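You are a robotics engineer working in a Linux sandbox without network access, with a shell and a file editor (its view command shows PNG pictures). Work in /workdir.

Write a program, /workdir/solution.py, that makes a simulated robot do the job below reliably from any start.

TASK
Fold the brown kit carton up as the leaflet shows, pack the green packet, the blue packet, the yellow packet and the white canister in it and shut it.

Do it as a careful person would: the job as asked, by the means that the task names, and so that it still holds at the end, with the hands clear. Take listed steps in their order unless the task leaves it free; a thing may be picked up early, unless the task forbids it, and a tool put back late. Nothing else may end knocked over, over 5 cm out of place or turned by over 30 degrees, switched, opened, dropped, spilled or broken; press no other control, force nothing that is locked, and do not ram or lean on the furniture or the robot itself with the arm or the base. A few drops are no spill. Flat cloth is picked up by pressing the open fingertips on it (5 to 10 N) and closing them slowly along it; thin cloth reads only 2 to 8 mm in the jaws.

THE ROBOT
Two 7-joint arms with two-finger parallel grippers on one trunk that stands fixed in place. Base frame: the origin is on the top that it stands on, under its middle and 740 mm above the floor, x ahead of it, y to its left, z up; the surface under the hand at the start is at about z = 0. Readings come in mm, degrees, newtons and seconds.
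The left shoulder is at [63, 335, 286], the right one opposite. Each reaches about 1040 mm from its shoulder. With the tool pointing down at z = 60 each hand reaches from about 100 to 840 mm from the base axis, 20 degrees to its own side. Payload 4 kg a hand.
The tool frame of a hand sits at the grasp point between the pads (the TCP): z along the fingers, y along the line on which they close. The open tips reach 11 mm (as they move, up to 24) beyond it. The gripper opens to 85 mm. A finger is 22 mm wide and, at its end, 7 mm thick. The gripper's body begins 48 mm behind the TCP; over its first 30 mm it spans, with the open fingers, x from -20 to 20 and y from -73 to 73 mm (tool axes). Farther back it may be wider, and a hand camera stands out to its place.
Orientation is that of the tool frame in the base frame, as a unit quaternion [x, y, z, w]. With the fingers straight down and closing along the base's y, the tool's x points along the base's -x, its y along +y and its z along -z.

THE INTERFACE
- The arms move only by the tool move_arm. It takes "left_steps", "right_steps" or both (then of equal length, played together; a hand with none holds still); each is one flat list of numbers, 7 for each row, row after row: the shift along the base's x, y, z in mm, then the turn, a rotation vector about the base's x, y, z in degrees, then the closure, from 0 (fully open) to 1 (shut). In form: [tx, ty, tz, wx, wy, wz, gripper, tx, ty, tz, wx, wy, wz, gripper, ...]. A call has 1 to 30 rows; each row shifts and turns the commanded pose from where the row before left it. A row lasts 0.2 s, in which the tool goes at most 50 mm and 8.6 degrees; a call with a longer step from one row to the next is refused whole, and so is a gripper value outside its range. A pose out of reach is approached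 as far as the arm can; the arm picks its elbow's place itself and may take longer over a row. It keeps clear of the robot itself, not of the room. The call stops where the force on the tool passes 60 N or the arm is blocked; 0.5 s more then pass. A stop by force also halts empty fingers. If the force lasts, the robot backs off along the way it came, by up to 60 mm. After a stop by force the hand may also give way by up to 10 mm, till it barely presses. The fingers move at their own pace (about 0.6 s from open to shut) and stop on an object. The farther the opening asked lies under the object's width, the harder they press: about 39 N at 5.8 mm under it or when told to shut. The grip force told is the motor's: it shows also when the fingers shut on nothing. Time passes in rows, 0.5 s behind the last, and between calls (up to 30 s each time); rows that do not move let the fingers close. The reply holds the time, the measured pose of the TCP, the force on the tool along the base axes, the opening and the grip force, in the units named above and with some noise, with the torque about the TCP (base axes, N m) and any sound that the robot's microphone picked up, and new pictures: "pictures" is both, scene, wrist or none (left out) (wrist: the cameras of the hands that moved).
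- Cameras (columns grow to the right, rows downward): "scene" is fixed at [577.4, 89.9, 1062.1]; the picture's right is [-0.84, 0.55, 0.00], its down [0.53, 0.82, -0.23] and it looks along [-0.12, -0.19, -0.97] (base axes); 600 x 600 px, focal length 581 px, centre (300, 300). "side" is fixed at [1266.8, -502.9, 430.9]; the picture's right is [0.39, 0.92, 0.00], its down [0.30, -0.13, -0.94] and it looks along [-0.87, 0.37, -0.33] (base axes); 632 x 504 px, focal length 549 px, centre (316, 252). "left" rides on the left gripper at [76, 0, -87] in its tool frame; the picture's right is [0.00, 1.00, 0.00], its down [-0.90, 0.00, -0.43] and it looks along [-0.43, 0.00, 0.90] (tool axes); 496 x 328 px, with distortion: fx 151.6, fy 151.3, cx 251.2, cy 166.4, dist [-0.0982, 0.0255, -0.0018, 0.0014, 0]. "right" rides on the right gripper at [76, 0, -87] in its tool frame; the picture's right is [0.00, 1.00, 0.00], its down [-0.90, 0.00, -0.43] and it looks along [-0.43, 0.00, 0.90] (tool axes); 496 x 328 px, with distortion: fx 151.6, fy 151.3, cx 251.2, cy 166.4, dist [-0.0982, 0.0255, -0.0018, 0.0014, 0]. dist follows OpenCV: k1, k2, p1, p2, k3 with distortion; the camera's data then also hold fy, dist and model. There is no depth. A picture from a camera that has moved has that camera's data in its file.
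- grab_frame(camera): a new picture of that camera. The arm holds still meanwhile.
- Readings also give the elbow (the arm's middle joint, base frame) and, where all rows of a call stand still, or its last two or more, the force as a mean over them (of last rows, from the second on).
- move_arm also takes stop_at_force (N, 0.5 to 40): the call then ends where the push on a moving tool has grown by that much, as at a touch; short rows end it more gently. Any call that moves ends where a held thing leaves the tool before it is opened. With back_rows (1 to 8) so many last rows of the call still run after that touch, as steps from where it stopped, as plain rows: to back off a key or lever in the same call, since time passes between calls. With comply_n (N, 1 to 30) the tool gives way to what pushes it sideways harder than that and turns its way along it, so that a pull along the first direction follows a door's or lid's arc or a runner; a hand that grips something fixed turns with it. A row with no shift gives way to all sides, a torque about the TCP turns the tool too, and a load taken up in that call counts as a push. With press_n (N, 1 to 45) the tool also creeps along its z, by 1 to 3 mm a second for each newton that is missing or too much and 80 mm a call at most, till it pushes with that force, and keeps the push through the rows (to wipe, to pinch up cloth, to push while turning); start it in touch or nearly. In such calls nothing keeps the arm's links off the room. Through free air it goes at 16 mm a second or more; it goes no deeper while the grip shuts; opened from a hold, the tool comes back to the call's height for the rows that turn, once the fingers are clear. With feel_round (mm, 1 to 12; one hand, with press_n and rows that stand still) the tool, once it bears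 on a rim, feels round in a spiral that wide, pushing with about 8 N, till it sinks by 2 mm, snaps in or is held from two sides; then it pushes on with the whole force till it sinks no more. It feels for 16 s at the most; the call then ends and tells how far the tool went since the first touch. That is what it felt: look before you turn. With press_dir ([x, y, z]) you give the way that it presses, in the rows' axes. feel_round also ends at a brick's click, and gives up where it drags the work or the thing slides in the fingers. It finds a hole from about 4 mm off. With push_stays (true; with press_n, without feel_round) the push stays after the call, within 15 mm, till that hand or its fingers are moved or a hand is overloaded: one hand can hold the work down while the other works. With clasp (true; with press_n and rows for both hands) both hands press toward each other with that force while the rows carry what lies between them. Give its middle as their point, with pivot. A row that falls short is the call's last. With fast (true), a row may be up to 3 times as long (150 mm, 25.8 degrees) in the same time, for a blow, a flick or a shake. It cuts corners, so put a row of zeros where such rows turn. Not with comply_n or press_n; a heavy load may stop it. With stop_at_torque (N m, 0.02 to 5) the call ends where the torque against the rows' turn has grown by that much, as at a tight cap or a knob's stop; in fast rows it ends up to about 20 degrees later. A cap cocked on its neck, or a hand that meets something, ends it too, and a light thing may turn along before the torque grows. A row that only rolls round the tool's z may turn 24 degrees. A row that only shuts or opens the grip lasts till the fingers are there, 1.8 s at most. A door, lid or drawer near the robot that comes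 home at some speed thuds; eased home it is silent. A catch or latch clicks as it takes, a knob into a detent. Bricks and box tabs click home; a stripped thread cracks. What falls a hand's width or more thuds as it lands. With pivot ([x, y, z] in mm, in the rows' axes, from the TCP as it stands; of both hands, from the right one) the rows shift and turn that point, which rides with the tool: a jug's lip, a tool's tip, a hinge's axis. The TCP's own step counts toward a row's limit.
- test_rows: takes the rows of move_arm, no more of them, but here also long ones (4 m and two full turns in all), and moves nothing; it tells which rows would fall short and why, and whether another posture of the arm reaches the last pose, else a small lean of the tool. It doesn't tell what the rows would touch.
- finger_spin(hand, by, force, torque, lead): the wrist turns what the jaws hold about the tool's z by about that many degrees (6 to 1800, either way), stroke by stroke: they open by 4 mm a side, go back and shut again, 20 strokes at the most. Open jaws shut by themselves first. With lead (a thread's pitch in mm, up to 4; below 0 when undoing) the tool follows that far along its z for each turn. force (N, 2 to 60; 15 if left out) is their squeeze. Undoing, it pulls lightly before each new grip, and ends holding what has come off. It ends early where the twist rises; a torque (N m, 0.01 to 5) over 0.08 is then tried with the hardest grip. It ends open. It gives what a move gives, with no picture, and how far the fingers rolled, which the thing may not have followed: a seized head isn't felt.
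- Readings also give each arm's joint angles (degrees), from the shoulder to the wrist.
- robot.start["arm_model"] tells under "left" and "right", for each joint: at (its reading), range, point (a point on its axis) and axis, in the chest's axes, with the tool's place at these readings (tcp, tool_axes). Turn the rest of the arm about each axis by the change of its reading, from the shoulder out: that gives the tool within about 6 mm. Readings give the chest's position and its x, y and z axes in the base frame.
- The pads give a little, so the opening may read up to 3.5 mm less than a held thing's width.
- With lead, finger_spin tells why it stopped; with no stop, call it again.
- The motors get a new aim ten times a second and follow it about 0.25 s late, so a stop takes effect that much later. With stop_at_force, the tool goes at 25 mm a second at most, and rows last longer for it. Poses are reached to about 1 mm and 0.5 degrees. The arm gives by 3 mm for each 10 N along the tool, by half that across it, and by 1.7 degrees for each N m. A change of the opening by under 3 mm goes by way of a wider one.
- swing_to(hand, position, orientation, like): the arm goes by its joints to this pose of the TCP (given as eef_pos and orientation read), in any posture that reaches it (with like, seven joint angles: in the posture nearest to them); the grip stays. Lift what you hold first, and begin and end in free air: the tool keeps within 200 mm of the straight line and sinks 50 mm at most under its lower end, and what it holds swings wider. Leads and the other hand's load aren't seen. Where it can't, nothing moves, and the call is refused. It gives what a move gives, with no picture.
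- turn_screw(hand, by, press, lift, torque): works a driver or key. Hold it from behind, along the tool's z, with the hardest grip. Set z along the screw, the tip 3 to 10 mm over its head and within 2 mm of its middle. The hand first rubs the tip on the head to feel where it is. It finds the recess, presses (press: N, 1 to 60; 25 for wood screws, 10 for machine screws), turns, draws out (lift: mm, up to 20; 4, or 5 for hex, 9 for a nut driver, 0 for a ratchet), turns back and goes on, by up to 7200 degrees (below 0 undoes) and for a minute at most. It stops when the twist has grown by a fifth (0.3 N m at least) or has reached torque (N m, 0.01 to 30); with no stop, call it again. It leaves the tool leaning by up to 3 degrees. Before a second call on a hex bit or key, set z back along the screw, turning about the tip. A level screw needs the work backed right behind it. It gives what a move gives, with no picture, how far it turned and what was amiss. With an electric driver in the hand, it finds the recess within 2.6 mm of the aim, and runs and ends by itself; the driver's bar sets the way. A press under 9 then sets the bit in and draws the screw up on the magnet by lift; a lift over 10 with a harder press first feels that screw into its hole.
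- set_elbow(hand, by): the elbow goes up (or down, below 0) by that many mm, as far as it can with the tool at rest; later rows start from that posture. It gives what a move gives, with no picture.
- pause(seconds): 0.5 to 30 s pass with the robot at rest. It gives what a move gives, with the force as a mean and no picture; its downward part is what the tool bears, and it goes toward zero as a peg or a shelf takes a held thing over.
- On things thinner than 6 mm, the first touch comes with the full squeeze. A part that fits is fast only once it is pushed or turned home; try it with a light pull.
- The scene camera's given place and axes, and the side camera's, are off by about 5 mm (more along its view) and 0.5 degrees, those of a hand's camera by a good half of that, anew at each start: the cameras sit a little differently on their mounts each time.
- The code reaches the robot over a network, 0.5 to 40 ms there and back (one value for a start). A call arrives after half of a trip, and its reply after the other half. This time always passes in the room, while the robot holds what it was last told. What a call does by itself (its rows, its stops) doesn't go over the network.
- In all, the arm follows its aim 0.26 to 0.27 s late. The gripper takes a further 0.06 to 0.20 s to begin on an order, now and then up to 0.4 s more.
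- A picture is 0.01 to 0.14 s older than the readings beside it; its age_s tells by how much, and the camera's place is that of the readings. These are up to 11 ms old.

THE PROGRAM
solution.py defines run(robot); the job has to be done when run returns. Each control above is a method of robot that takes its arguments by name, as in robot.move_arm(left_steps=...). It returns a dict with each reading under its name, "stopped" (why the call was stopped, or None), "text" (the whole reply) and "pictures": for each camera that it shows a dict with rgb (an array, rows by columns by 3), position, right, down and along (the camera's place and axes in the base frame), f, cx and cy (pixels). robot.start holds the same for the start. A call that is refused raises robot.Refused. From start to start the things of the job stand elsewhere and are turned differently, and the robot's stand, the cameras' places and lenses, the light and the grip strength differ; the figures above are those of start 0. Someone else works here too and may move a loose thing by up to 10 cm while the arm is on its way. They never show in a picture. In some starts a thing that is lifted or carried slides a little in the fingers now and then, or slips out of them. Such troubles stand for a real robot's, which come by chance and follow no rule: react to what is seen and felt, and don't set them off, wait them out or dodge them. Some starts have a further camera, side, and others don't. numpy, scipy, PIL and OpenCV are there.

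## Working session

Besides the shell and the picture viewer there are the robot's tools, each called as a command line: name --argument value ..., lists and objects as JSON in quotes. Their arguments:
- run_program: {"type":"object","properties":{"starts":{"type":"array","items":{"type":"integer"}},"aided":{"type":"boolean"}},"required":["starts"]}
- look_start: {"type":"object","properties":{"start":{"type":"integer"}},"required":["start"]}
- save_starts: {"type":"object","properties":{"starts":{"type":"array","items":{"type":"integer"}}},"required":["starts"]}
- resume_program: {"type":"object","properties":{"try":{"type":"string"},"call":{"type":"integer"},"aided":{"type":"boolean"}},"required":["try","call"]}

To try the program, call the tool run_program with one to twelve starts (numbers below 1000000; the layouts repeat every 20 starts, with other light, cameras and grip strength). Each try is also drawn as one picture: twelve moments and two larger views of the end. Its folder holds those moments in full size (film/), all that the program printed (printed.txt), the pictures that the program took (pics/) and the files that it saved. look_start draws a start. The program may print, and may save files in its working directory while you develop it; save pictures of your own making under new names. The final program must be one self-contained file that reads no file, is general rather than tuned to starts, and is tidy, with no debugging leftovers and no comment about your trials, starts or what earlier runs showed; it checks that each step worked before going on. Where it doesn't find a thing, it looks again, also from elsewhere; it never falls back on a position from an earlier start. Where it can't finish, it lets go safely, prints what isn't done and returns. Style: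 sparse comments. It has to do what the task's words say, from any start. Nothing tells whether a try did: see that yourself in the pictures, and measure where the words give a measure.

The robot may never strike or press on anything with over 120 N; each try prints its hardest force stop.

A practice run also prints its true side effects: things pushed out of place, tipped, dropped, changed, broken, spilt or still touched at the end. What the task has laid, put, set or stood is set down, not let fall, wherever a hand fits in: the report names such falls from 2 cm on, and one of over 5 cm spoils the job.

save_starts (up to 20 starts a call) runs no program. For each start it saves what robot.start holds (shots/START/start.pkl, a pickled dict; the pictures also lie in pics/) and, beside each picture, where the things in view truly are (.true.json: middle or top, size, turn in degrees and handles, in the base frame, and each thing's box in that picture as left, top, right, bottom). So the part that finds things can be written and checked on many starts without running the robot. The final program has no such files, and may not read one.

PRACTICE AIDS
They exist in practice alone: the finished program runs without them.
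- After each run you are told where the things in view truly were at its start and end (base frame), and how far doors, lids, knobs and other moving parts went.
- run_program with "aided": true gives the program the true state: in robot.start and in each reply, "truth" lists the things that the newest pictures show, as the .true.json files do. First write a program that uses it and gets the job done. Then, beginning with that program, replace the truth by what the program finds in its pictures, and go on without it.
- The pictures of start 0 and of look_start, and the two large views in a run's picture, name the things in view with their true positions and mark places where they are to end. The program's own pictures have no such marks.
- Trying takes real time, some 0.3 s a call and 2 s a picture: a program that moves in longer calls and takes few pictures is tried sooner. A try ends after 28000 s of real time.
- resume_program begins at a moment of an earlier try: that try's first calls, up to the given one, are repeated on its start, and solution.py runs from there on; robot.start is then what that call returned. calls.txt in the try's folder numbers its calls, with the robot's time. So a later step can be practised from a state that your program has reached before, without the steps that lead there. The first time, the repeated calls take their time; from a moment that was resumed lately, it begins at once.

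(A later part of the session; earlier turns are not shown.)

```bash
cd /workdir; cat src/p6_job.py | sed -n 1,420p
```

```text
# ---------------------------------------------------------------- the job

LOCKED = {"front": 90, "top": 90, "inner": 90, **{("side", s): 89 for s in SIGNS},
          **{("ear", 1, s): 90 for s in SIGNS}}
SHUT = {"back": 88, "lid": 91, "flap": 88, **{("wing", s): 89 for s in SIGNS}}
LIKELY_BENDS = {"top": (0.1, 35, 70), "inner": (0.1, 45, 85, 105), "flap": (50, 88)}
Grip = namedtuple("Grip", "axes width gap z cost")


def thing_corners(name, place):
    return apply(on_table(*place), at_height(thing_outline(name), 0))


def thing_radius(name):
    return norm(thing_outline(name)).max()


def slide_routes(start, goal):
    """Ways to slide the carton from one place to another, each as a list of places."""
    spin = wrap(goal[2] - start[2])
    spins = [spin, spin - 360 * np.sign(spin)] if abs(spin) > 120 else [spin]
    for spin, pivot in itertools.product(spins, (-110, 68, -250) if abs(spin) > 5 else (0,)):
        a, b = (apply(on_table(*place), pivot * X) for place in (start, goal))
        shares = np.linspace(0, 1, 3 + int(max(norm(b - a) / 45, abs(spin) / 10)))
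        yield [vec(*(a + t * (b - a) - pivot * turn(Z, start[2] + t * spin) @ X)[:2], start[2] + t * spin) for t in shares]


class Job:
    def __init__(self, robot):
        self.planner = Planner(robot.start)
        self.hands = Hands(robot, self.planner)
        self.eyes = Eyes(self.hands)
        self.carton = self.table = self.stage = None
        self.things, self.packed, self.loose = {}, [], set()
        self.parked, self.unsure, self.set, self.tried = set(), [], {}, {}

    def steps(self):
        return [
            ("finding the things", self.survey),
            *[("folding the sides", self.fold, ("side", s), 10, 79) for s in SIGNS],
            *[("folding the ears", self.fold_ear, ("ear", end, s)) for end in SIGNS for s in SIGNS],
            ("raising the front wall", self.roll_front),
            ("locking the front wall", self.lock_front),
            *[("creasing the wings", self.fold, ("wing", s), 5, 76) for s in SIGNS],
            ("creasing the flap", self.fold, "flap", 0, 30),
            ("raising the back wall", self.raise_back),
            *[(f"packing the {name}", self.pack, name) for name in THINGS],
            ("shutting the lid", self.shut),
        ]

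    def attempt(self, action, *arguments):
        for tries_left in (3, 2, 1, 0):
            try:
                return action(*arguments)
            except Setback as setback:
                print(f"Setback: {setback}")
                self.withdraw()
                if not tries_left:
                    raise GiveUp(str(setback)) from setback

    def let_go(self):
        for hand in HANDS:
            try:
                self.withdraw(hand)
            except Setback as setback:
                print(f"The {hand} hand stays where it is: {setback}")

    # ------------------------------------------------------------ getting about

    def obstacles(self):
        """Balls on the parts of the carton that stand higher than its walls."""
        points = [np.zeros((1, 3))]
        for slab in self.carton.slabs().values() if self.carton else ():
            points += [slab[1], (slab[1] + np.roll(slab[1], 1, 0)) / 2, slab[1].mean(0, keepdims=True)]
        points = np.vstack(points)
        points = np.vstack([points[:1], points[points[:, 2] > 60]])
        return np.column_stack([points, np.full(len(points), 6)])

    def placed(self, target):
        return Aim(self.carton.frame @ target.T, target.gap)

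    def do(self, hand, path, **how):
        return self.hands.move({hand: [self.placed(target) for target in path]}, **how)

    def go(self, hand, q, target=None):
        self.parked.discard(hand)
        self.hands.travel(hand, q, self.obstacles(), target)

    def one_hand(self, paths, cost=0):
        obstacles = {hand: np.vstack([self.obstacles(), self.hands.balls(other(hand))]) for hand in HANDS}
        return self.planner.one_hand(np.stack(paths), obstacles, cost)

    def rise(self, hand, z=HOVER):
        """Let go of any card and lift the fingertips straight up."""
        target = self.hands.aims[hand]
        if self.hands.width(hand) > target.gap + 1.5:
            target = Aim(target.T, min(85, self.hands.width(hand) + 16))
            self.hands.set_gap(hand, target.gap)
        below = z + TIP - target.T[2, 3]
        if below > 15:
            self.hands.move({hand: [raised(target, below)]}, settle=0)

    def park(self, hand):
        arm = self.planner.arms[hand]
        postures = [arm.poised(arm.side * bearing, 330, 375) for bearing in (40, 70, 100, 15)]
        hidden = np.arange(4.0)
        if self.carton and "scene" in self.eyes.cameras:
            eye = vec(*self.hands.robot.start["pictures"]["scene"]["position"])
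            spots = [self.carton.corners()[::3]] + [thing_corners(*thing) for thing in self.things.values()]
            sight = eye + np.linspace(0.3, 1, 20)[:, None, None] * (np.vstack(spots) - eye)
            hidden += [(ball_gaps(sight, 0, arm.balls(q), RADII).min(0) < 15).sum() for q in postures]
        self.go(hand, postures[hidden.argmin()])
        self.parked.add(hand)

    def withdraw(self, *order):
        """Park these hands, or both; a hand that the other is in the way of goes second."""
        order = [hand for hand in order or sorted(HANDS, key=lambda h: -self.hands.pose(h)[2, 3])
                 if hand not in self.parked]
        for hand in order + order[:1]:
            try:
                if hand not in self.parked:
                    self.rise(hand)
                    self.park(hand)
            except Setback:
                if len(order) == 1 or hand != order[0] or order[1] in self.parked:
                    raise

    # ------------------------------------------------------------ looking

    def look_from(self, posture_of):
        """Views from each hand's camera in the given postures; the hands are parked again afterwards."""
        views = []
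        for hand in HANDS:
            for q in posture_of(hand):
                self.go(hand, q)
                views += self.eyes.look([hand])
            self.withdraw(hand)
        return views

    def postures_over(self, hand, spot, sides, z):
        """For each side on which the camera is to be, the posture that gets the hand nearest over a spot."""
        offsets = vec(*itertools.product(range(-150, 151, 50), range(-200, 201, 50)))
        obstacles = np.vstack([self.obstacles(), self.hands.balls(other(hand))])
        for side in sides:
            paths = np.stack([[pose(upright(side), vec(*spot[:2] + d, z) - 30 * side)] for d in offsets])
            score, q, _ = self.planner.rate(hand, paths, obstacles)
            best = (np.minimum(score, 20) - 0.05 * norm(offsets)).argmax()
            if score[best] > 5:
                yield q[best, 0]

    def look_over(self, spot, z):
        return self.look_from(lambda hand: itertools.islice(self.postures_over(hand, spot, (X, Y, -Y), z), 1))

    def survey(self):
        self.planner.leaflet, self.planner.floor, self.carton = None, 275, None
        for hand in HANDS:
            self.rise(hand, 335)
        self.withdraw()
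        views = self.eyes.look()
        arms = self.planner.arms
        for posts in (((95, 330), (-5, 380)), ((60, 500), (-30, 480)), ((130, 330), (15, 540))):
            views += self.look_from(lambda h: [arms[h].poised(arms[h].side * bearing, r, 380) for bearing, r in posts])
            carton = find_carton(views, Carton((0, 0, 0)))
            leaflet = carton and find_leaflet(views, carton)
            if leaflet is not None:
                break
        if carton is None:
            raise Setback("the carton is not to be seen")
        self.carton, self.planner.leaflet = carton, leaflet
        self.planner.floor = 55
        centre, across = apply(carton.frame, -60 * X), carton.frame[:3, 1]
        views += self.look_from(lambda hand: self.postures_over(hand, centre, (across, -across), 190))
        for view in views:
            view.sort_out(leaflet)
        self.carton, agreement = fit_carton(views, carton, calibrate=True, reaches=(12, 6, 3, 2))
        if agreement < 0.7:
            raise Setback("the pictures of the blank disagree")
        self.note_things(views)
        standing = [apply(self.carton.frame, at_height(rectangle(-270, 150, -85, 85), 0))[:, :2]]
        standing += [foot + rectangle(-30, 30, -30, 30) for foot in self.planner.feet]
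        standing += [thing_corners(*thing)[:, :2] for thing in self.things.values()]
        if leaflet is not None:
            standing.append(apply(leaflet, at_height(rectangle(-180, 180, -90, -20), 0))[:, :2])
        self.table = Table(np.vstack(standing))

    def note_things(self, views, names=THINGS):
        found = find_things(views, self.carton, [name for name in names if name not in self.packed])
        self.things.update({name: (name, place) for name, place in found.items()})
        return found

    def look(self, cameras=None, more=()):
        """Bring the carton's model up to date. Bends that are unsure are searched over their whole range."""
        views = self.eyes.look(cameras) + list(more)

        def fit(model):
            return fit_carton(views, model, [name for name, bend in model.bends.items() if bend and name not in self.set])

        def match(model):
            fits = [fit(model)]
            if self.unsure:
                ranges = [LIKELY_BENDS.get(name, np.arange(0.1, 110, 8)) for name in self.unsure]
                models = [fits[0][0].bent(dict(zip(self.unsure, bends))) for bends in itertools.product(*ranges)]
                fits.append(fit(models[choose(views, models)]))
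            return fits[0] if fits[0][1] > fits[-1][1] + 0.04 else fits[-1]

        carton, agreement = match(self.carton)
        for bends in [{}] + [dict.fromkeys(self.unsure, bend) for bend in (15, 45) if self.unsure]:
            elsewhere = agreement < 0.72 and find_carton(views, self.carton.bent(bends))
            if elsewhere:
                carton, agreement = max((carton, agreement), match(elsewhere), key=lambda entry: entry[1])
        if agreement < 0.55:
            raise Setback("the carton is not as expected")
        self.carton, self.unsure = carton, []
        return views

    def look_close(self, cameras=None):
        """Look with the hands at work; it is a setback if the carton has been moved meanwhile."""
        place = self.carton.place
        self.look(cameras)
        if norm(self.carton.place[:2] - place[:2]) > 25 or abs(wrap(self.carton.place[2] - place[2])) > 10:
            raise Setback("the carton has moved")

    def look_round(self):
        self.withdraw()
        self.note_things(self.look())

    def search_for(self, name):
        """Look for a thing from over its last known place, and then from all round the carton."""
        spots = [self.things[name][1]] if name in self.things else []
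        spots += [apply(self.carton.frame, vec(x, y, 0)) for x, y in ((0, 0), (0, 280), (0, -280), (-300, 0), (280, 0))]
        for spot in spots:
            if name in self.note_things(self.look_over(spot, 300)):
                return
        raise GiveUp(f"the {name} is not to be seen")

    # ------------------------------------------------------------ making room

    def table_under(self, points):
        """Feel for the table wherever it is not yet known to be."""
        while True:
            doubt = self.table.doubt(points)
            if not 0 < doubt.max() < np.inf:
                return doubt.max() == 0
            spot = points[doubt.argmax(), :2]
            probe = spot + 8 * self.table.outward(spot)
            paths = [[aim(vec(*probe, z), upright(side)) for z in (HOVER, 12, -6)] for side in (X, -X, Y, -Y)]
            way = self.one_hand([poses(path) for path in paths])
            there = False
            if way.score > 0:
                hover, near, below = paths[way.index]
                self.go(way.hand, way.q[0], hover)
                there = self.hands.move({way.hand: [raised(near, 20)]}) or self.hands.move({way.hand: [below]}, touch=4)
                self.withdraw()
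            self.table.learn(spot, there)

    def footprints(self, places):
        """Convex outlines of the carton at these places: one for the tray, one for the lid."""
        corners = self.carton.moved((0, 0, 0)).corners()
        parts = [at_height(hull(corners[side]), 0) for side in (corners[:, 0] > -128, corners[:, 0] < -70)]
        return [[apply(on_table(*place), part)[:, :2] for part in parts] for place in places]

    def clearances(self, parts):
        """The gap from each part of a footprint to the robot's three feet and to the leaflet."""
        gaps = [outside(part, self.planner.feet) - 50 for part in parts]
        if self.planner.leaflet is None:
            return np.concatenate(gaps + [[999, 999]])
        stand = apply(self.planner.leaflet, at_height(STAND, 0))[:, :2]
        return np.concatenate(gaps + [[min(outside(p, stand).min(), outside(stand, p).min()) - 15 for p in parts]])

    def keep_out(self, stage, route):
        """A function that tells how far points are from the carton's way and from where fingers will come down."""
        prints = self.footprints(route)
        zones = [hull(np.vstack([a[i], b[i]])) for a, b in zip(prints, prints[1:] + prints[-1:]) for i in range(2)]
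        fingers = apply(on_table(*route[-1]), at_height(stage.fingers, 0))[:, :2]
        margin = 12 if len(route) > 1 else 2

        def distance(points):
            card = np.min([outside(zone, points) for zone in zones], 0) - margin
            return np.minimum(card, norm(points[..., None, :2] - fingers).min(-1) - 16 - margin)
        return distance

    def in_the_way(self, distance):
        return [name for name, thing in self.things.items() if distance(thing_corners(*thing)).min() < 0]

    def way_to(self, place):
        """A route to a place that meets nothing fixed, with the hand and the grip that can take the carton along."""
        tools = wall_grips() if self.set else [Press((-50, 0), u, 0, 1) for u in (X, -X, Y, -Y)]
        here = self.carton.place
        ahead = vec(*apply(self.carton.frame, 130 * X)[:2], here[2])
        routes = list(slide_routes(here, place))
        if not self.table.doubt(ahead[None]).any():
            routes += [next(slide_routes(here, ahead))[:-1] + route for route in slide_routes(ahead, place)]
        for route in routes:
            gaps = vec(*map(self.clearances, self.footprints(route)))
            if (gaps >= np.minimum(gaps[0] - 3, 10)).all():
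                frames = [on_table(*p) for p in route]
                way = self.one_hand([[frames[0] @ t.keys[0].T] + [f @ t.keys[1].T for f in frames] +
                                     [frames[-1] @ t.keys[0].T] for t in tools], np.linspace(0, 4, len(tools)))
                if way.score > 0:
                    return route, way, tools[way.index]
        return None

    def best_station(self, stage, steps, ratings):
        """Where the carton should lie for these steps, and how to get it there."""
        here = self.carton.place
        yaws = np.arange(-180, 180, 15) if self.set else [here[2]]
        places = [here] + [vec(x, y, yaw) for x in range(200, 600, 35) for y in range(-300, 301, 40) for yaw in yaws]
        support = np.stack([apply(on_table(*place), at_height(stage.support, 0)) for place in places])
        doubts = self.table.doubt(support.reshape(-1, 3)).reshape(len(places), -1).max(1)
        moves = vec(*places) - here
        costs = 0.03 * doubts + 0.01 * norm(moves[:, :2]) + 0.01 * np.abs(wrap(moves[:, 2])) + 2 * moves.any(1)
        best = 3 - costs[np.isfinite(costs)].max(), None, None
        for i in np.argsort(costs):
            place, score = places[i], 20
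            if score - costs[i] <= best[0]:
                break
            if self.clearances(self.footprints([place])[0])[stage.clear].min() < 20:
                continue
            for name in list(steps):
                key = name, *place
                if key not in ratings:
                    ratings[key] = stage.steps[name].plan(self.planner, self.carton.moved(place))[0].score
                score = min(score, ratings[key])
                if score < 3 or score - costs[i] <= best[0]:
                    steps.insert(0, steps.pop(steps.index(name)))
                    break
            else:
                passage = self.way_to(place) if i else ([here], None, None)
                if passage:
                    value = score - costs[i] - len(self.in_the_way(self.keep_out(stage, passage[0])))
                    best = max(best, (value, place, passage), key=lambda entry: entry[0])
        if best[1] is None:
            raise GiveUp("there is no place where both hands can work on the carton")
        return best[1], best[2]

    def settle(self, stage):
        """Slide the carton to where the hands can do this stage."""
        ratings = {}
        for _ in range(3):
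            while True:
                place, (route, _, _) = self.best_station(stage, list(stage.steps), ratings)
                if self.table_under(apply(on_table(*place), at_height(stage.support, 0))):
                    break
            self.clear(stage, route)
            if len(route) > 1:
                self.slide(place)
                self.look_round()
            if norm(self.carton.place[:2] - place[:2]) < 22 and abs(wrap(self.carton.place[2] - place[2])) < 7:
                return

    def slide(self, place):
        passage = self.way_to(place)
        if passage is None:
            raise Setback("the carton cannot be slid there")
        route, way, tool = passage
        self.go(way.hand, way.q[0], self.placed(tool.keys[0]))
        self.look_close()
        if isinstance(tool, Press):
            self.press(way.hand, tool, 6)
        else:
            self.grip_wall(way.hand, tool)
        hold = np.linalg.inv(on_table(*route[0])) @ self.hands.aims[way.hand].T
        self.hands.move({way.hand: [Aim(on_table(*p) @ hold, 0) for p in route]}, step=25)
        self.carton = self.carton.moved(route[-1])

    def clear(self, stage, route):
        """Take the things that lie in the carton's or the fingers' way to a free spot."""
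        distance = self.keep_out(stage, route)
        for _ in range(8):
            names = self.in_the_way(distance)
            if not names:
                return
            if not self.set_aside(names[0], distance):
                if not self.set:
                    raise Setback(f"there is no free spot for the {names[0]}")
                self.pack(names[0])
        raise Setback("things keep lying in the way")

    def set_aside(self, name, distance, onward=None):
        """Move a thing to the nearest free spot, from which it can be carried onward; tell if there was one."""
        start = self.things[name][1]
        spots = vec(*itertools.product(range(0, 800, 25), range(-750, 751, 25)))
        room = distance(spots) - thing_radius(name) - 12
        for spot in [place for n, place in self.things.values() if n != name]:
            room = np.minimum(room, norm(spots - spot[:2]) - 85)
        room = np.minimum(room, norm(spots[:, None] - self.planner.feet).min(1) - 190)
        if self.planner.leaflet is not None:
            room = np.minimum(room, leaflet_distance(self.planner.leaflet, at_height(spots, 60)) - 110)
        cost = np.where(room > 0, norm(spots - start[:2]) - 2 * np.minimum(room, 25), np.inf)
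        pads = spots[:, None] + rectangle(-30, 30, -30, 30)
        for _ in range(30):
            doubt = self.table.doubt(pads.reshape(-1, 2)).reshape(-1, 4).max(1)
            total = cost + 2 * doubt + 60 * (doubt > 0)
            i = total.argmin()
            if np.isinf(total[i]):
                break
            targets = [vec(*spots[i], start[2] + spin) for spin in (0, 45, -45, 90)]
            targets = [target for target in targets if not onward or self.plan_carry(name, target, onward, True, 8)]
            if targets and self.plan_carry(name, start, targets, False) and self.table_under(pads[i]):
                self.carry(name, targets, False)
                self.look_round()
                return True
            cost[norm(spots - spots[i]) < 55] = np.inf
        return False

    # ------------------------------------------------------------ carrying things

    def standing_card(self):
        return [hull(slab.reshape(-1, 3)) for slab in self.carton.slabs().values() if slab[..., 2].max() > 9]

    def grips(self, name, place, packing):
        """Ways to take hold of a thing. To go into the carton, it is held upright and across its width."""
        thing = THINGS[name]
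        kinds = [(spin, thing.width, 0) for spin in ((0, 180) if thing.length > thing.width else range(0, 360, 30))]
        if thing.length > thing.width and not packing:
            kinds += [(spin, thing.length, 8) for spin in (90, 270)]
        shapes = self.standing_card() + [hull(thing_corners(*t)) for n, t in self.things.items() if n != name]
        for (spin, width, cost), tilt in itertools.product(kinds, (0,) if packing else (0, 18, -18, 33, -33)):
```

```bash
cd /workdir; cat src/p6_job.py | sed -n 420,730p
```

```text
        for (spin, width, cost), tilt in itertools.product(kinds, (0,) if packing else (0, 18, -18, 33, -33)):
            axes = upright(turn(Z, place[2] + spin) @ X) @ turn(Y, tilt)
            for gap in (width + 24, width + 12):
                fingers = vec(*itertools.product((-11, 0, 11), (-gap / 2 - 7, -gap / 2, gap / 2, gap / 2 + 7), (0, -45)))
                room = min([outside(shape, vec(*place[:2], 0) + fingers @ axes.T).min() for shape in shapes], default=50)
                if room > (5 if gap > width + 12 else 1):
                    yield Grip(axes, width, gap, 6 + 8 * abs(sin(tilt)), cost + max(0, 8 - room) + abs(tilt) / 3)
                    break

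    def carry_line(self, start, goal):
        """Points from one spot to another: round the raised lid, high over the walls and low elsewhere."""
        stops = [start[:2], goal[:2]]
        local = apply(np.linalg.inv(self.carton.frame), at_height(stops, 0))
        if self.carton.bends["back"] > 4 and local[0, 0] < -30 < local[1, 0] + 45 and abs(local[0, :2]).max() > 92:
            side = np.copysign(1, local[0, 1])
            corners = vec((local[0, 0], side * max(abs(local[0, 1]), 200), 0), (20, side * 170, 0))
            stops[1:1] = apply(self.carton.frame, corners)[:, :2]
        way = np.r_[0, np.cumsum(norm(np.diff(stops, axis=0)) + 1)]
        line = np.column_stack([np.interp(np.linspace(0, way[-1], 11), way, column) for column in np.transpose(stops)])
        near = np.min([outside(shape, line) for shape in self.standing_card()] + [np.full(11, np.inf)], 0) < 45 + way[-1] / 10
        return np.column_stack([line, np.where(near, 68, 34)])

    def plan_carry(self, name, start, targets, packing, least=3):
        """The hand, the grip and the path that take a thing from a place to one of the targets."""
        options = []
        lines = [self.carry_line(start, target) for target in targets]
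        for grip, (target, line) in itertools.product(self.grips(name, start, packing), zip(targets, lines)):
            heading = atan(grip.axes[1, 0], grip.axes[0, 0]) if packing else start[2]
            swings = wrap(target[2] - heading + vec(0, 180))
            for swing in swings[np.abs(swings) < 140]:
                aloft = [aim(point, turn(Z, t * swing) @ grip.axes) for t, point in zip(np.linspace(0, 1, len(line)), line)]
                hover, down, land = (raised(aloft[i], z - line[i, 2]) for i, z in ((0, 120), (0, grip.z), (-1, grip.z)))
                options.append((grip, [hover, down, *aloft, land], target, grip.cost + abs(swing) / 45))
        if options:
            way = self.one_hand([poses(option[1]) for option in options], vec(*[option[3] for option in options]))
            if way.score + options[way.index][3] > least:
                return way, *options[way.index][:3]
        return None

    def carry(self, name, targets, packing):
        """Pick a thing up and set it down at one of the targets; gives the hand that did it."""
        hand = None
        for _ in range(4):
            plan = self.plan_carry(name, self.things[name][1], targets, packing, -3)
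            if plan is None:
                raise Setback(f"the {name} cannot be gripped where it lies")
            way, grip, (hover, down, *aloft, land), target = plan
            if way.hand == hand and norm(vec(*difference(self.hands.aims[hand].T, hover.T))).max() < 12:
                break
            if hand and way.hand != hand:
                self.withdraw()
            hand = way.hand
            self.go(hand, way.q[0], Aim(hover.T, grip.gap))
            if name not in self.note_things(self.look()):
                self.withdraw()
                self.search_for(name)
                hand = None
        else:
            raise Setback(f"the {name} does not lie still")
        self.hands.move({hand: [Aim(hover.T, grip.gap), Aim(raised(down, 26).T, grip.gap)]})
        if self.hands.move({hand: [Aim(down.T, grip.gap)]}, touch=5):
            raise Setback(f"a finger came down on something beside the {name}")
        self.hands.set_gap(hand, 0)
        if abs(self.hands.width(hand) + 1.5 - grip.width) > 3.5:
            raise Setback(f"the jaws did not get the {name} alone")
        self.loose.add(name)
        try:
            self.hands.move({hand: aloft[:1] * 2 + aloft + aloft[-1:]}, step=35)
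            if self.hands.width(hand) < grip.width - 8:
                raise Setback(f"the {name} slipped out")
            self.hands.move({hand: [raised(land, 28)]})
        finally:
            if self.hands.width(hand) > 8:
                T = self.hands.aims[hand].T
                self.hands.move({hand: [raised(Aim(T, 0), land.T[2, 3] - 4 - T[2, 3])]}, touch=3)
                self.hands.set_gap(hand, self.hands.width(hand) + 11)
        self.loose.remove(name)
        self.things[name] = name, target
        self.rise(hand)
        return hand

    def is_inside(self, name, place):
        x, y, _ = np.abs(apply(np.linalg.inv(self.carton.frame), thing_corners(name, place))).max(0)
        return x < 70 and y < 84

    def pack(self, name):
        if name in self.packed:
            return
        self.withdraw()
        if name not in self.note_things(self.look()):
            self.search_for(name)
        place = self.things[name][1]
        slots = [vec(*apply(self.carton.frame, vec(*THINGS[name].slot, 0))[:2], self.carton.place[2])]
        direct = self.plan_carry(name, place, slots, True)
        if not self.is_inside(name, place) or direct and name in self.loose:
            around = self.keep_out(LID_STAGE, [self.carton.place])
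            if not direct and not self.set_aside(name, lambda points: around(points) - 30, slots):
                raise Setback(f"the {name} cannot be gripped where it lies")
            hand = self.carry(name, slots, True)
            found = self.note_things(self.look([hand, "scene"]), [name])
            self.withdraw()
            if name not in found:
                self.search_for(name)
            if not self.is_inside(*self.things[name]):
                raise Setback(f"the {name} is not in the carton")
        self.packed.append(name)
        del self.things[name]

    # ------------------------------------------------------------ folding

    def press(self, hand, tool, depth=17):
        self.do(hand, [tool.at(z) for z in (14, 8, *np.linspace(CARD, CARD - depth, 7))])
        if self.hands.force(hand)[2] < 0.8 * depth:
            raise Setback("the fingers find no support under the card")

    def grip_wall(self, hand, tool):
        self.do(hand, [tool.at(68, 62, 40), tool.at(68, 28, 40)], step=20)
        self.hands.set_gap(hand, 0)
        if not 6 < self.hands.width(hand) < 13:
            raise Setback("the jaws did not get the front wall")

    def approach(self, name):
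        """Make room for a step and bring the holding hand over its spot."""
        stage = TRAY_STAGE if name in TRAY_STEPS else LID_STAGE
        self.withdraw()
        if self.unsure:
            self.look_round()
        if stage is not self.stage or stage.steps[name].plan(self.planner, self.carton)[0].score < 2:
            self.settle(stage)
            self.stage = stage
        self.clear(stage, [self.carton.place])
        step = stage.steps[name]
        hold, work = step.plan(self.planner, self.carton, self.tried.setdefault(name, []))
        if work.score < 0:
            raise Setback("the hands cannot reach the carton")
        self.tried[name].append((hold.hand, hold.index, work.index))
        self.go(hold.hand, hold.q[0], self.placed(step.holds[hold.index].keys[0]))
        self.look_close([hold.hand, "scene"])
        return hold.hand, step.holds[hold.index], work, step.works[work.index]

    def engage(self, name):
        """Hold the carton with one hand and bring the other over its work."""
        holder, hold, work, tool = self.approach(name)
        if isinstance(hold, Press):
            self.press(holder, hold)
        elif isinstance(hold, Tuck):
            self.do(holder, [hold.corner.at(69, z, 0) for z in (66, *range(60, 42, -3), 43)])
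        else:
            self.grip_wall(holder, hold)
        self.go(work.hand, work.q[0], self.placed(tool.keys[0]))
        self.look_close()
        return holder, hold, work.hand, tool

    def loosen(self, hand, tool, force, rise, shrink=0):
        """Bend a flat panel for the first time: press on its edge and let friction carry it up."""
        r = tool.length

        def push():
            return self.hands.force(hand) @ self.carton.frame[:3, :3] @ tool.out

        self.do(hand, [tool.at(r + 10, 40)], settle=0)
        for _ in range(3):
            bite = force / 1.6 - 2
            self.do(hand, [tool.at(r + d, z) for d, z in ((10, 12), (10, 3), (9, -1), (6, -1), (0, -1), (-bite, -1))])
            for _ in range(4):
                if abs(push() - force) < 1.8:
                    break
                bite += np.clip((force - push()) / 1.6, -6, 6)
                self.do(hand, [tool.at(r - bite, -1)])
            self.do(hand, [tool.at(np.sqrt(r * r - z * z) - bite - shrink * (z / rise) ** 2, z)
                           for z in np.linspace(0, rise, 7)[1:]])
            carried = push() > 3
            self.do(hand, [tool.at(r + 8, rise)])
            if carried:
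                self.carton = self.carton.bent({tool.name: 3})
                self.look_close([hand, other(hand), "scene"])
                return
        raise Setback("the fingers slide off the card's edge")

    def check_bend(self, name, expected, least):
        self.carton, unsure = self.carton.bent({name: expected}), self.unsure
        self.look_round()
        if self.carton.bends[name] < least:
            self.unsure = unsure
            self.look(more=self.look_over(self.carton.slabs()[PANELS[name].parent].mean((0, 1)), 260))
        if self.carton.bends[name] < least:
            raise Setback(f"the crease keeps only {self.carton.bends[name]:.0f} degrees")

    def fold(self, name, dwell, least):
        holder, _, hand, tool = self.engage(name)
        if self.carton.bends[name] < 10:
            self.loosen(hand, tool, 15, 0.46 * tool.length)
        self.unsure = [name]
        self.do(hand, tool.path)
        if dwell:
            self.hands.pause(dwell)
        self.do(hand, tool.leave, step=15)
        self.withdraw(hand, holder)
        self.check_bend(name, least + 6, least)

    def fold_ear(self, name):
        holder, _, hand, tool = self.engage(name)
        self.unsure = [name]
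        self.do(hand, tool.path)
        self.hands.pause(3)
        self.do(hand, tool.leave)
        self.withdraw(hand, holder)
        self.check_bend(name, 88, 68)

    def roll_front(self):
        _, _, hand, tool = self.engage("front")
        if self.carton.bends["front"] < 10:
            self.loosen(hand, tool, 11, 50, 3)
        self.carton, self.unsure = self.carton.bent({"front": 52, "top": 30, "inner": 2}), ["front"]
        self.do(hand, tool.path + tool.push)
        self.hands.pause(3)
        self.do(hand, tool.leave, step=15)
        self.check_bend("front", 52, 30)

    def lock_front(self):
        holder, _, hand, tool = self.engage("inner")
        self.unsure = ["front", "top", "inner"]
        self.do(hand, tool.over[:1])
        self.do(hand, tool.over[1:], step=8)
        try:
            self.do(hand, tool.down, step=4)
            self.withdraw(holder)
            self.hands.heard = ""
            for gap in (6.5, 5.5, 6.5):
                self.do(hand, tool.deep, step=4)
                self.do(hand, tool.pinch[:1], settle=4)
                self.do(hand, tool.pinch[1:], step=3, settle=3)
                self.hands.set_gap(hand, gap)
                self.do(hand, [tool.at(68, 0, gap)], step=2, settle=4)
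                self.do(hand, [tool.at(68, 12, gap)], step=6)
                if "click" in self.hands.heard:
                    break
        finally:
            self.hands.set_gap(hand, 70)
        self.do(hand, [tool.at(68, HOVER, 70)])
        if "click" not in self.hands.heard:
            raise Setback("the tabs did not click home")
        self.carton, self.unsure, self.set = self.carton.bent(LOCKED), [], LOCKED
        self.look_round()

    def raise_back(self):
        holder, _, hand, tool = self.engage("back")
        start, self.unsure = self.carton.bends["back"], ["back"]
        self.do(hand, [tool.at(start, 55, 60), tool.at(start, 55), tool.at(start, 55), tool.at(start, 25)])
        self.do(hand, [tool.at(start, 0)], settle=4)
        if not 1 < self.hands.width(hand) < 7:
            raise Setback("the jaws did not get the wing")
        self.do(hand, [tool.at(angle, 0) for angle in np.linspace(start, tool.PEAK, 16)])
        self.hands.pause(5)
        self.do(hand, [tool.at(angle, 0) for angle in np.linspace(tool.PEAK, tool.REST, 8)])
        self.do(hand, [tool.at(tool.REST, 55)], settle=3)
        self.do(hand, [tool.at(tool.REST, 55, 55)])
        self.carton = self.carton.bent({"back": 30})
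        self.withdraw(hand, holder)
        self.check_bend("back", 30, 20)

    def tuck(self, front, rear, path):
        """Lead the flap along a path, making up for how far both hands give; tell if it went in freely."""
        ahead, offset = self.carton.frame[:3, 0], 0
        for target in path:
            self.do(front, [Aim(shift(offset * X) @ target.T, target.gap)], step=6)
            offset = np.clip((self.hands.lag(rear) - self.hands.lag(front)) @ ahead, -16, 2)
            if self.hands.force(front)[2] > 16:
                return False
        return True

    def shut(self):
        front, jaws, rear, lid = self.engage("lid")
        path, self.unsure = lid.path(self.carton.bends["back"], self.carton.bends["lid"]), ["back", "lid", "flap"]
        for first in range(0, len(path), 5):
            self.do(rear, path[first:first + 5], step=20, settle=1)
            if norm(self.hands.force(rear)) > 11 or self.hands.force(front)[2] < 4:
                raise Setback("the lid does not go over freely")
        self.do(front, jaws.over)
        back = Lid(jaws.y)
        self.do(rear, [raised(path[-1], 18), lid.at(5, 100, 25), back.at(14, 60, 20), back.at(12, 35, 7),
                       back.at(3, 35, 7)], step=20)
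        if not any(self.tuck(front, rear, jaws.steer(bend)) for bend in (101, 106, 112)):
            raise Setback("the flap does not go in")
        self.do(front, jaws.home, step=4)
        self.hands.pause(10)
        self.do(front, [jaws.at(42, 60, jaws.GAP), jaws.at(42, HOVER, jaws.GAP)], step=15)
        self.do(rear, [back.at(15, 35, 7), back.at(15, HOVER, 7)])
        self.carton = self.carton.bent(SHUT)
        self.withdraw()
        self.check_bend("lid", 91, 84)


def run(robot):
    job = Job(robot)
    steps = job.steps()
    for done, (_, action, *arguments) in enumerate(steps):
        try:
            job.attempt(action, *arguments)
        except (GiveUp, Setback) as reason:
            job.let_go()
            print(f"Gave up because {reason}. Not done: {', '.join(dict.fromkeys(step[0] for step in steps[done:]))}.")
            return
    print("The carton is folded, packed and shut.")
```

```bash
cd /workdir; cat src/p4_paths.py src/p5_move.py
```

```text
# ---------------------------------------------------------------- how the hands meet the carton

Aim = namedtuple("Aim", "T gap")
HOVER = 110


def finger_reach(gap):
    return np.sqrt(57.5 ** 2 - (0.502 * gap - 5.7) ** 2) - 33


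def aim(point, axes, gap=0.0, ahead=0.0):
    """The tool pose that puts the middle of the fingertips, or a spot ahead of it, at a point."""
    return Aim(pose(axes, point - axes @ vec(ahead, 0, finger_reach(gap))), gap)


def lean(toward, deg):
    return turn(np.cross(Z, toward), deg)


def poses(aims):
    return np.stack([a.T for a in aims])


class Press:
    """Shut fingertips that hold the card down, leaning away from the other hand."""

    def __init__(self, spot, toward, tilt, flip):
        self.spot, self.flip = spot, flip
        self.axes = lean(toward, tilt) @ upright(flip * toward)
        self.keys = [self.at(HOVER), self.at(0)]

    def at(self, z):
        return aim(vec(*self.spot, z), self.axes, ahead=11 * self.flip)


def presses(spot, away):
    return [Press(spot, turn(Z, skew) @ away, tilt, flip)
            for skew, tilt in ((0, 22), (35, 22), (-35, 22), (0, 10)) for flip in SIGNS]


class Edge:
    """Shut fingertips that work a panel with their narrow face, placed from its crease."""

    def __init__(self, name, length, flip, tilt=20, aside=0):
        self.name, self.length, self.flip, self.tilt = name, length, flip, tilt
        self.out = PANELS[name].out
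        self.crease = PANELS[name].crease * (1, 1, 0) + aside * Y

    def at(self, out, z, tilt=0):
        axes = lean(self.out, tilt) @ upright(self.flip * self.out)
        return aim(self.crease + out * self.out + z * Z, axes, ahead=-11 * self.flip)

    def ramp(self, bite, radius):
        """Get under the edge of a loosened panel and lift it to 60 degrees, sliding in to the radius."""
        r = self.length
        path = [self.at(r + 10, 12), self.at(r + 10, 3), self.at(r + 6, -0.5), self.at(r, -0.5)]
        path += [self.at(r - bite, -0.5)] * 2
        for a in np.arange(0, 61, 3 if r > 80 else 5)[1:]:
            tilt = min(self.tilt, 0.8 * np.degrees(np.arcsin(min(1, r * sin(a) / 22))))
            d = np.interp(a, (25, 60), (r - bite, radius))
            path.append(self.at(d * cos(a), d * sin(a) - 0.5, tilt))
        return path

    def behind(self, radius, angle, tilt, height=CREASE_Z):
        """Against the outer face of a panel that stands at this angle on a crease at this height."""
        return self.at(radius * cos(angle) + 1.5 * sin(angle), height + radius * sin(angle) - 1.5 * cos(angle), tilt)


class Fold(Edge):
    """Bends one short panel past the angle that it is to keep."""

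    def __init__(self, name, length, flip, peak, tilt=20):
        super().__init__(name, length, flip, tilt)
        radius = length - (14 if length > 45 else 10)
        self.push = [self.behind(radius, a, tilt * np.clip((160 - a) / 60, 0, 1)) for a in np.linspace(70, peak, 9)]
        self.path = self.ramp(6, radius) + self.push
        self.leave = [self.at(-5, 35), self.at(10, 60, tilt / 2), self.at(15, HOVER, tilt)]
        self.keys = [self.at(length + 10, HOVER), self.path[3], self.push[0], self.push[-1], self.leave[-1]]


class Roll(Edge):
    """Raises the front wall with all that hangs on it, and pushes the inner wall over."""

    def __init__(self, flip):
        super().__init__("front", 103.5, flip, 25)
        self.path = self.ramp(8, 85) + [self.at(85 * cos(a), CREASE_Z + 85 * sin(a), 25) for a in range(65, 96, 5)]
        self.push = [self.at(-3 - 35 * sin(b) + 1.5 * cos(b), 50.8 + 35 * cos(b) + 1.5 * sin(b),
                             25 * min(1, (130 - b) / 60)) for b in range(15, 76, 15)]
        self.leave = [self.at(-30, 70, 25), self.at(0, 100, 25), self.at(45, HOVER + 10, 25)]
        self.keys = [self.at(113, HOVER), self.path[3], self.path[18], self.path[-1], self.push[-1], self.leave[-1]]


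class Lid(Edge):
    """Shut fingertips behind the lid, so near to its crease that the back wall goes up before the lid bends."""

    def __init__(self, aside):
        super().__init__("back", 223, 1, 25, aside)
        path = self.path(30, 0)
        self.keys = [self.at(245, 190, 45), path[1], path[2], path[-8], path[-1], self.at(0, 35, 7), self.at(20, HOVER, 7)]

    def path(self, back, rest):
        """From these bends of back wall and lid until the wings are in. A lid that keeps a bend is pushed lower."""
        radius = np.interp(rest, (5, 30), (62, 36))
        bends = [(angle, rest + 0.2 * max(0, angle - back)) for angle in np.linspace(max(12, back - 15), 90, 16)]
        bends += [(90, bend) for bend in np.linspace(min(bends[-1][1], 60), 67, 8)[1:]]
        path = []
        for wall, lid in bends:
            T, _ = self.behind(radius, wall + lid, np.interp(wall + lid, (45, 90), (45, 25)), CREASE_Z + WALL * sin(wall))
            path.append(Aim(shift(WALL * cos(wall) * self.out) @ T, 0))
        return [self.at(245, 100, 45), Aim(shift(20 * self.out) @ path[0].T @ shift(-70 * Z), 0), *path]


class EarJaws:
    """Open jaws: one finger swings an ear inward, and both then squeeze it against its side wall."""

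    def __init__(self, end, side, flip):
        axes, gap = upright(flip * X), 48

        def swing(a, z=13.5):
            along, inward = vec(end * cos(a), -side * sin(a), 0), vec(-end * sin(a), -side * cos(a), 0)
            corner = vec(end * 68.3, side * 92.5, z) + (44 if a > 0 else 38) * along - 1.5 * inward
            return aim(corner + vec(end * 11, side * (gap / 2 + 7 * np.clip((100 - a) / 20, 0, 1)), 0), axes, gap)

        def pinch(width, z=12):
            return aim(vec(end * 41, side * (93 - width / 2), z), axes, width)

        self.path = [swing(-40, 80)] + [swing(-40)] * 2 + [swing(a) for a in np.linspace(-20, 130, 16)]
        self.path += [pinch(38)] * 2 + [pinch(23)] * 3
        self.leave = [pinch(38)] * 3 + [pinch(38, HOVER)]
        self.keys = [swing(-40, HOVER), swing(-40), swing(90), pinch(23), self.leave[-1]]


class WallJaws:
    """Jaws astride the front wall, closing along the carton's x."""

    def __init__(self, flip, y=0, aside=0):
        self.y, self.axes = y, lean(Y, aside) @ upright(flip * Y)
        self.sink = 11 * abs(sin(aside))
        self.keys = [self.at(68, HOVER, 40), self.at(68, 28, 40)]

    def at(self, x, z, gap, tilt=0):
        return aim(vec(x, self.y, z + self.sink), lean(X, tilt) @ self.axes, gap)


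class Lock(WallJaws):
    """Pinches the inner wall against the front wall and drags it down until its tabs click into their slots."""

    def __init__(self, flip):
        super().__init__(flip)
        self.over = [self.inner(x, z, 55, 20) for x, z in ((145, 74), (72, 73), (39, 59.5))]
        self.down = [self.inner(38, 53.5, 55, 20), self.inner(37.5, 49, 40, 20), self.inner(37.5, 41, 40, 20),
                     self.squeeze(34, 10, 30)]
        self.deep = [self.squeeze(36, 0, 18), self.squeeze(34, -5, 12), self.squeeze(28, -10, 12)]
        self.pinch = [Aim(self.squeeze(width, tilt, z).T, 0)
                      for width, tilt, z in ((17.5, -15, 12), (15, -10, 13), (12, -5, 14), (9.5, 0, 16))]
        self.keys = [self.inner(145, HOVER + 20, 55, 20), self.over[0], self.down[0], self.down[-1], self.pinch[0]]

    def inner(self, x, z, gap, tilt):
        return self.at(x + gap / 2 * cos(tilt), z - gap / 2 * sin(tilt), gap, tilt)

    def squeeze(self, gap, tilt, z):
        outer = 73.5 + 0.5 * max(0, -(min(50, z + 35) - z) * sin(tilt) / cos(tilt))
        return self.inner(outer - gap * cos(tilt), z, gap, tilt)


class Tuck(WallJaws):
    """Holds a corner of the front wall, then steers the flap in with one finger and the lid with the other."""

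    LID_CREASE, LID, GAP = vec(-75.5, 50.5), 133.4, 70

    def __init__(self, side, flip, aside):
        super().__init__(flip, side * 45, side * aside)
        self.corner = WallJaws(flip, side * 80, side * 28)
        self.over = [self.corner.at(69, 66, 0), self.corner.at(100, 66, 0), self.corner.at(100, 130, 0),
                     *[self.at(41, 125, self.GAP)] * 3, self.at(41, 105, self.GAP), self.at(40, 92, self.GAP)]
        self.home = [self.at(x, z, self.GAP) for x, z in ((29, 56), (40, 55), (40, 51), (40, 47.5))]
        self.keys = [self.corner.at(69, HOVER + 20, 0), self.corner.at(69, 50, 0),
                     self.over[3], self.over[-1], self.astride(18, 101, 33), self.home[-1]]

    def astride(self, slope, bend, reach):
        """One fingertip on the lid at this slope, the other this far along the flap at this bend."""
        def unit(deg):
            return vec(cos(deg), sin(deg))

        tip = self.LID_CREASE + self.LID * unit(slope) + reach * unit(slope - bend) + 1.5 * unit(slope - bend + 90)
        below = (self.LID_CREASE - tip) @ unit(slope + 90)
        tilt = np.degrees(np.arcsin(below / self.GAP)) - slope
        return self.at(*(tip - self.GAP / 2 * unit(-tilt)), self.GAP, tilt)

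    def steer(self, bend):
        keys = (24, 72, 29), (23, 86, 32), (21.5, bend - 4, 33), (21, bend, 33), (17, bend, 31), (13, bend - 2, 24)
        return [self.astride(*key) for key in keys] + [self.at(25.5, 59.5, self.GAP, 4)]


class WingJaws:
    """Jaws that pinch an upright wing and so turn lid and back wall about the back wall's crease."""

    PEAK, REST = 70, 35

    def __init__(self, side, tilt):
        self.side, self.axes = side, lean(-X, tilt) @ upright(X)
        self.keys = [self.at(0, 55, HOVER), self.at(0, 55), self.at(self.REST, 0), self.at(self.PEAK, 0),
                     self.at(self.REST, 55, 55)]

    def at(self, angle, gap, lift=0):
        T, _ = aim(vec(-198, self.side * (88.5 + 11.5 * gap / 55), 15 + lift), self.axes, gap)
        return Aim(about(PANELS["back"].crease, Y, angle) @ T, gap)


class Step:
    """The ways in which one hand may hold the carton while the other works on it."""

    def __init__(self, holds, works, together=None):
        self.holds, self.works = holds, works
        self.keys = [np.stack([poses(way.keys) for way in ways]) for ways in (holds, works)]
        self.together = np.transpose(together or [(1, key) for key in range(len(works[0].keys))])
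        order = np.add.outer(np.linspace(0, 3, len(holds)), np.linspace(0, 3, len(works)))
        self.costs = {hand: order for hand in HANDS}

    def plan(self, planner, carton, failed=()):
        """Ways that are like one that has failed are rated lower."""
        costs = {hand: cost.copy() for hand, cost in self.costs.items()}
        for holder, i, j in failed:
            costs[holder][i] += 3
            costs[holder][:, j] += 3
        return planner.two_hands(*[carton.frame @ keys for keys in self.keys], self.together, costs)


class Packing:
    """One hand reaches every thing's place in the carton."""

    keys = np.stack([poses([aim(vec(*thing.slot, z), upright(flip * X)) for thing in THINGS.values() for z in (9, 70)])
                     for flip in SIGNS])

    def plan(self, planner, carton):
        return [planner.one_hand(carton.frame @ self.keys, dict.fromkeys(HANDS), -4)]


def wall_grips():
    return [WallJaws(flip, 0, aside) for aside in (0, 20, -20) for flip in SIGNS]


TRAY_STEPS = {
    "front": Step(presses((-25, 0), -X), [Roll(flip) for flip in SIGNS]),
    "inner": Step(presses((-25, 0), -X), [Lock(flip) for flip in SIGNS],
                  [(1, 0), (1, 1), (1, 2), (1, 3), (0, 3)]),
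    **{("side", s): Step(presses((0, -s * 40), -s * Y), [Fold(("side", s), WALL, flip, 149) for flip in SIGNS])
       for s in SIGNS},
    **{("ear", end, s): Step(presses((0, -s * 40), -s * Y), [EarJaws(end, s, flip) for flip in SIGNS])
       for s in SIGNS for end in SIGNS},
}
LID_STEPS = {
    "lid": Step([Tuck(s, flip, aside) for aside in (20, 0) for s in SIGNS for flip in SIGNS],
                [Lid(s * 18) for s in SIGNS],
                [(1, 0), (1, 1), (1, 2), (1, 3), (1, 4), (0, 4), (2, 4), (3, 4), (3, 6), (4, 5), (5, 5)]),
    "flap": Step(presses((-185, 0), X), [Fold("flap", 40, flip, 95) for flip in SIGNS]),
    **{("wing", s): Step(presses((-203, -s * 42), -s * Y),
                         [Fold(("wing", s), 39.5, flip, 152, tilt) for tilt in (20, 12) for flip in SIGNS])
       for s in SIGNS},
    "back": Step([WallJaws(flip, s * 30, s * aside) for aside in (15, 30) for s in SIGNS for flip in SIGNS],
                 [WingJaws(s, tilt) for tilt in (45, 33) for s in SIGNS]),
    "packing": Packing(),
}

# A stage has its steps, the spots that need the table under them, the spots where fingers come down beside
# the card, and which of the gaps in Job.clearances must be open.
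Stage = namedtuple("Stage", "steps support fingers clear")
TRAY_STAGE = Stage(TRAY_STEPS, vec((73, 0), (40, 70), (-60, 70), (-60, -70), (40, -70)),
                   vec((198, 0), *[(x, s * y) for s in SIGNS for x, y in ((0, 162), (108, 174), (-108, 174))]),
                   [0, 1, 2, 6])
LID_STAGE = Stage(LID_STEPS, rectangle(-235, 60, -80, 80),
                  vec((-316, 0), (-328, 0), (-203, 148), (-203, -148), (95, 0)), slice(None))


# ---------------------------------------------------------------- moving

def other(hand):
    return HANDS[hand == "left"]


def raised(target, by):
    return Aim(shift(by * Z) @ target.T, target.gap)


def between(a, b, share):
    spin = Rotation.from_matrix(b[:3, :3] @ a[:3, :3].T).as_rotvec()
    return pose(Rotation.from_rotvec(share * spin).as_matrix() @ a[:3, :3], a[:3, 3] + share * (b[:3, 3] - a[:3, 3]))


def difference(a, b):
    """Shift and rotation vector from pose a to pose b."""
    return b[:3, 3] - a[:3, 3], np.degrees(Rotation.from_matrix(b[:3, :3] @ a[:3, :3].T).as_rotvec())


class Hands:
    """Drives both arms and keeps the latest readings."""

    def __init__(self, robot, planner):
        self.robot, self.planner = robot, planner
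        self.reading = robot.start
        self.aims = {hand: Aim(self.pose(hand), min(85, self.width(hand))) for hand in HANDS}
        self.heard = ""

    def pose(self, hand):
        return pose(Rotation.from_quat(self.reading[hand + "_orientation"]).as_matrix(), self.reading[hand + "_eef_pos"])

    def lag(self, hand):
        return self.pose(hand)[:3, 3] - self.aims[hand].T[:3, 3]

    def force(self, hand):
        return vec(*self.reading[hand + "_force"])

    def width(self, hand):
        return self.reading[hand + "_grip_width"]

    def angles(self, hand):
        return self.planner.arms[hand].signs * self.reading[hand + "_joint angles"]

    def balls(self, hand):
        T = self.pose(hand)
        links = vec(*self.reading[hand + "_elbow"]), T[:3, 3] - HAND * T[:3, 2], T[:3, 3], T[:3, :3]
        return np.column_stack([self.planner.arms[hand].balls_on(*links), RADII])

    def call(self, control, **arguments):
        try:
            self.reading = {**self.reading, "stopped": None, **getattr(self.robot, control)(**arguments)}
        except self.robot.Refused as refusal:
            raise Setback(f"{control} was refused: {refusal}") from refusal
        if self.reading["stopped"]:
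            self.aims = {hand: Aim(self.pose(hand), self.aims[hand].gap) for hand in HANDS}
        self.heard += self.reading["text"]
        return self.reading["stopped"]

    def pause(self, seconds):
        self.call("pause", seconds=seconds)

    def move(self, paths, step=45, settle=2, touch=None):
        """Lead each hand through its aims, in step with the other. With touch (N), tell if it met something."""
        rows = {hand: [self.aims[hand]] for hand in paths}
        for i in range(max(map(len, paths.values()))):
            legs = {hand: (rows[hand][-1].T, path[min(i, len(path) - 1)]) for hand, path in paths.items()}
            sizes = [norm(vec(*difference(T, goal.T))) / (step, 8) for T, goal in legs.values()]
            count = max(1, int(np.ceil(np.max(sizes))))
            for hand, (T, goal) in legs.items():
                rows[hand] += [Aim(between(T, goal.T, (k + 1) / count), goal.gap) for k in range(count)]
        rows = {hand: row[1:] + row[-1:] * settle for hand, row in rows.items()}
        for first in range(0, max(map(len, rows.values())), 30):
            before, arguments = dict(self.aims), {"stop_at_force": touch} if touch else {}
            for hand, row in rows.items():
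                arguments[hand + "_steps"] = steps = []
                for target in row[first:first + 30]:
                    steps += np.r_[np.concatenate(difference(self.aims[hand].T, target.T)), 1 - target.gap / 85].tolist()
                    self.aims[hand] = target
            stopped = self.call("move_arm", **arguments)
            if stopped and "held thing" in stopped:
                row_number = re.search(r"row (\d+)", stopped)
                first += max(0, int(row_number.group(1)) - 3) if row_number else 0
                return self.move({h: rows[h][first:] if h in rows else [before[h]] for h in HANDS}, step, 0, touch)
            if stopped and touch:
                return True
            if stopped:
                raise Setback(f"the arm was stopped: {stopped}")
            for hand in rows:
                if f"{hand} hand out of reach" in self.reading["text"]:
                    missed = norm(self.lag(hand))
                    self.aims[hand] = Aim(self.pose(hand), self.aims[hand].gap)
                    if missed > 12:
                        raise Setback("the arm fell short")
        return False

    def set_gap(self, hand, gap):
        self.move({hand: [Aim(self.aims[hand].T, gap)]}, settle=3)

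    def swing(self, hand, T, q):
        like, orientation = self.planner.arms[hand].signs * q, Rotation.from_matrix(T[:3, :3]).as_quat()
        for _ in range(3):
            stopped = self.call("swing_to", hand=hand, position=T[:3, 3].tolist(), orientation=orientation.tolist(),
                                like=like.tolist())
            if not stopped:
                self.aims[hand] = Aim(T, self.aims[hand].gap)
                return
            if "held thing" not in stopped:
                break
        raise Setback(f"the arm was stopped: {stopped}")

    def travel(self, hand, q, obstacles, target=None):
        """Swing to a posture through free air, in hops short enough to keep the tool on the planned way."""
        arm = self.planner.arms[hand]

        def hops(a, b):
            points = arm.links(np.linspace(a, b, 9))[2]
            bulge = norm(points - np.linspace(points[0], points[-1], 9)).max()
            sag = min(points[0, 2], points[-1, 2]) - points[:, 2].min()
            return [b] if bulge < 110 and sag < 25 else hops(a, (a + b) / 2) + hops((a + b) / 2, b)

        route = self.planner.route(hand, self.angles(hand), q, np.vstack([obstacles, self.balls(other(hand))]))
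        postures = [p for a, b in zip(route, route[1:]) for p in hops(a, b)]
        for p in postures[:-1]:
            self.swing(hand, arm.tool_pose(p), p)
        self.swing(hand, target.T if target else arm.tool_pose(q), q)
        if target and abs(target.gap - self.aims[hand].gap) > 1:
            self.set_gap(hand, target.gap)


class Eyes:
    def __init__(self, hands):
        self.hands = hands
        self.cameras = {name: Camera(name, picture) for name, picture in hands.robot.start["pictures"].items()
                        if name in CAMERA_DOUBT}

    def look(self, names=None):
        views = []
        for name in names or self.cameras:
            if name in self.cameras:
                self.hands.call("grab_frame", camera=name)
                body = [self.hands.balls(hand)[len(HAND_BALLS) * (hand == name):] for hand in HANDS]
                body = np.vstack(body + [arm.column for arm in self.hands.planner.arms.values()]) + (0, 0, 0, 7)
                body[:, 3] = np.minimum(body[:, 3], 62)
                views.append(View(self.cameras[name], self.hands.reading["pictures"][name], body))
                views[-1].sort_out(self.hands.planner.leaflet)
        return views


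class Table:
    """What is known of the table's top: it is convex, and things stand on it."""

    def __init__(self, points):
        self.known = hull(points)
        self.brinks = []

    def outward(self, spot):
        slope = outside(self.known, spot + np.eye(2)) - outside(self.known, spot)
        return slope / norm(slope)

    def doubt(self, points):
        """How far each point lies beyond the known part: more near a spot where the table was missed, infinite behind it."""
        doubt = np.maximum(0, outside(self.known, points))
        for spot in self.brinks:
            apex = spot - 15 * self.outward(spot)
            shadow = hull(np.vstack([apex, apex + 20 * (spot - self.known)]))
            doubt[(doubt > 0) & ((points[:, :2] - apex) @ self.outward(spot) > 0)] += 150
            doubt[(doubt > 0) & (outside(shadow, points) < 0)] = np.inf
        return doubt

    def learn(self, spot, there):
        if there:
            self.known = hull(np.vstack([self.known, spot + rectangle(-3, 3, -3, 3)]))
        else:
            self.brinks.append(spot)
```

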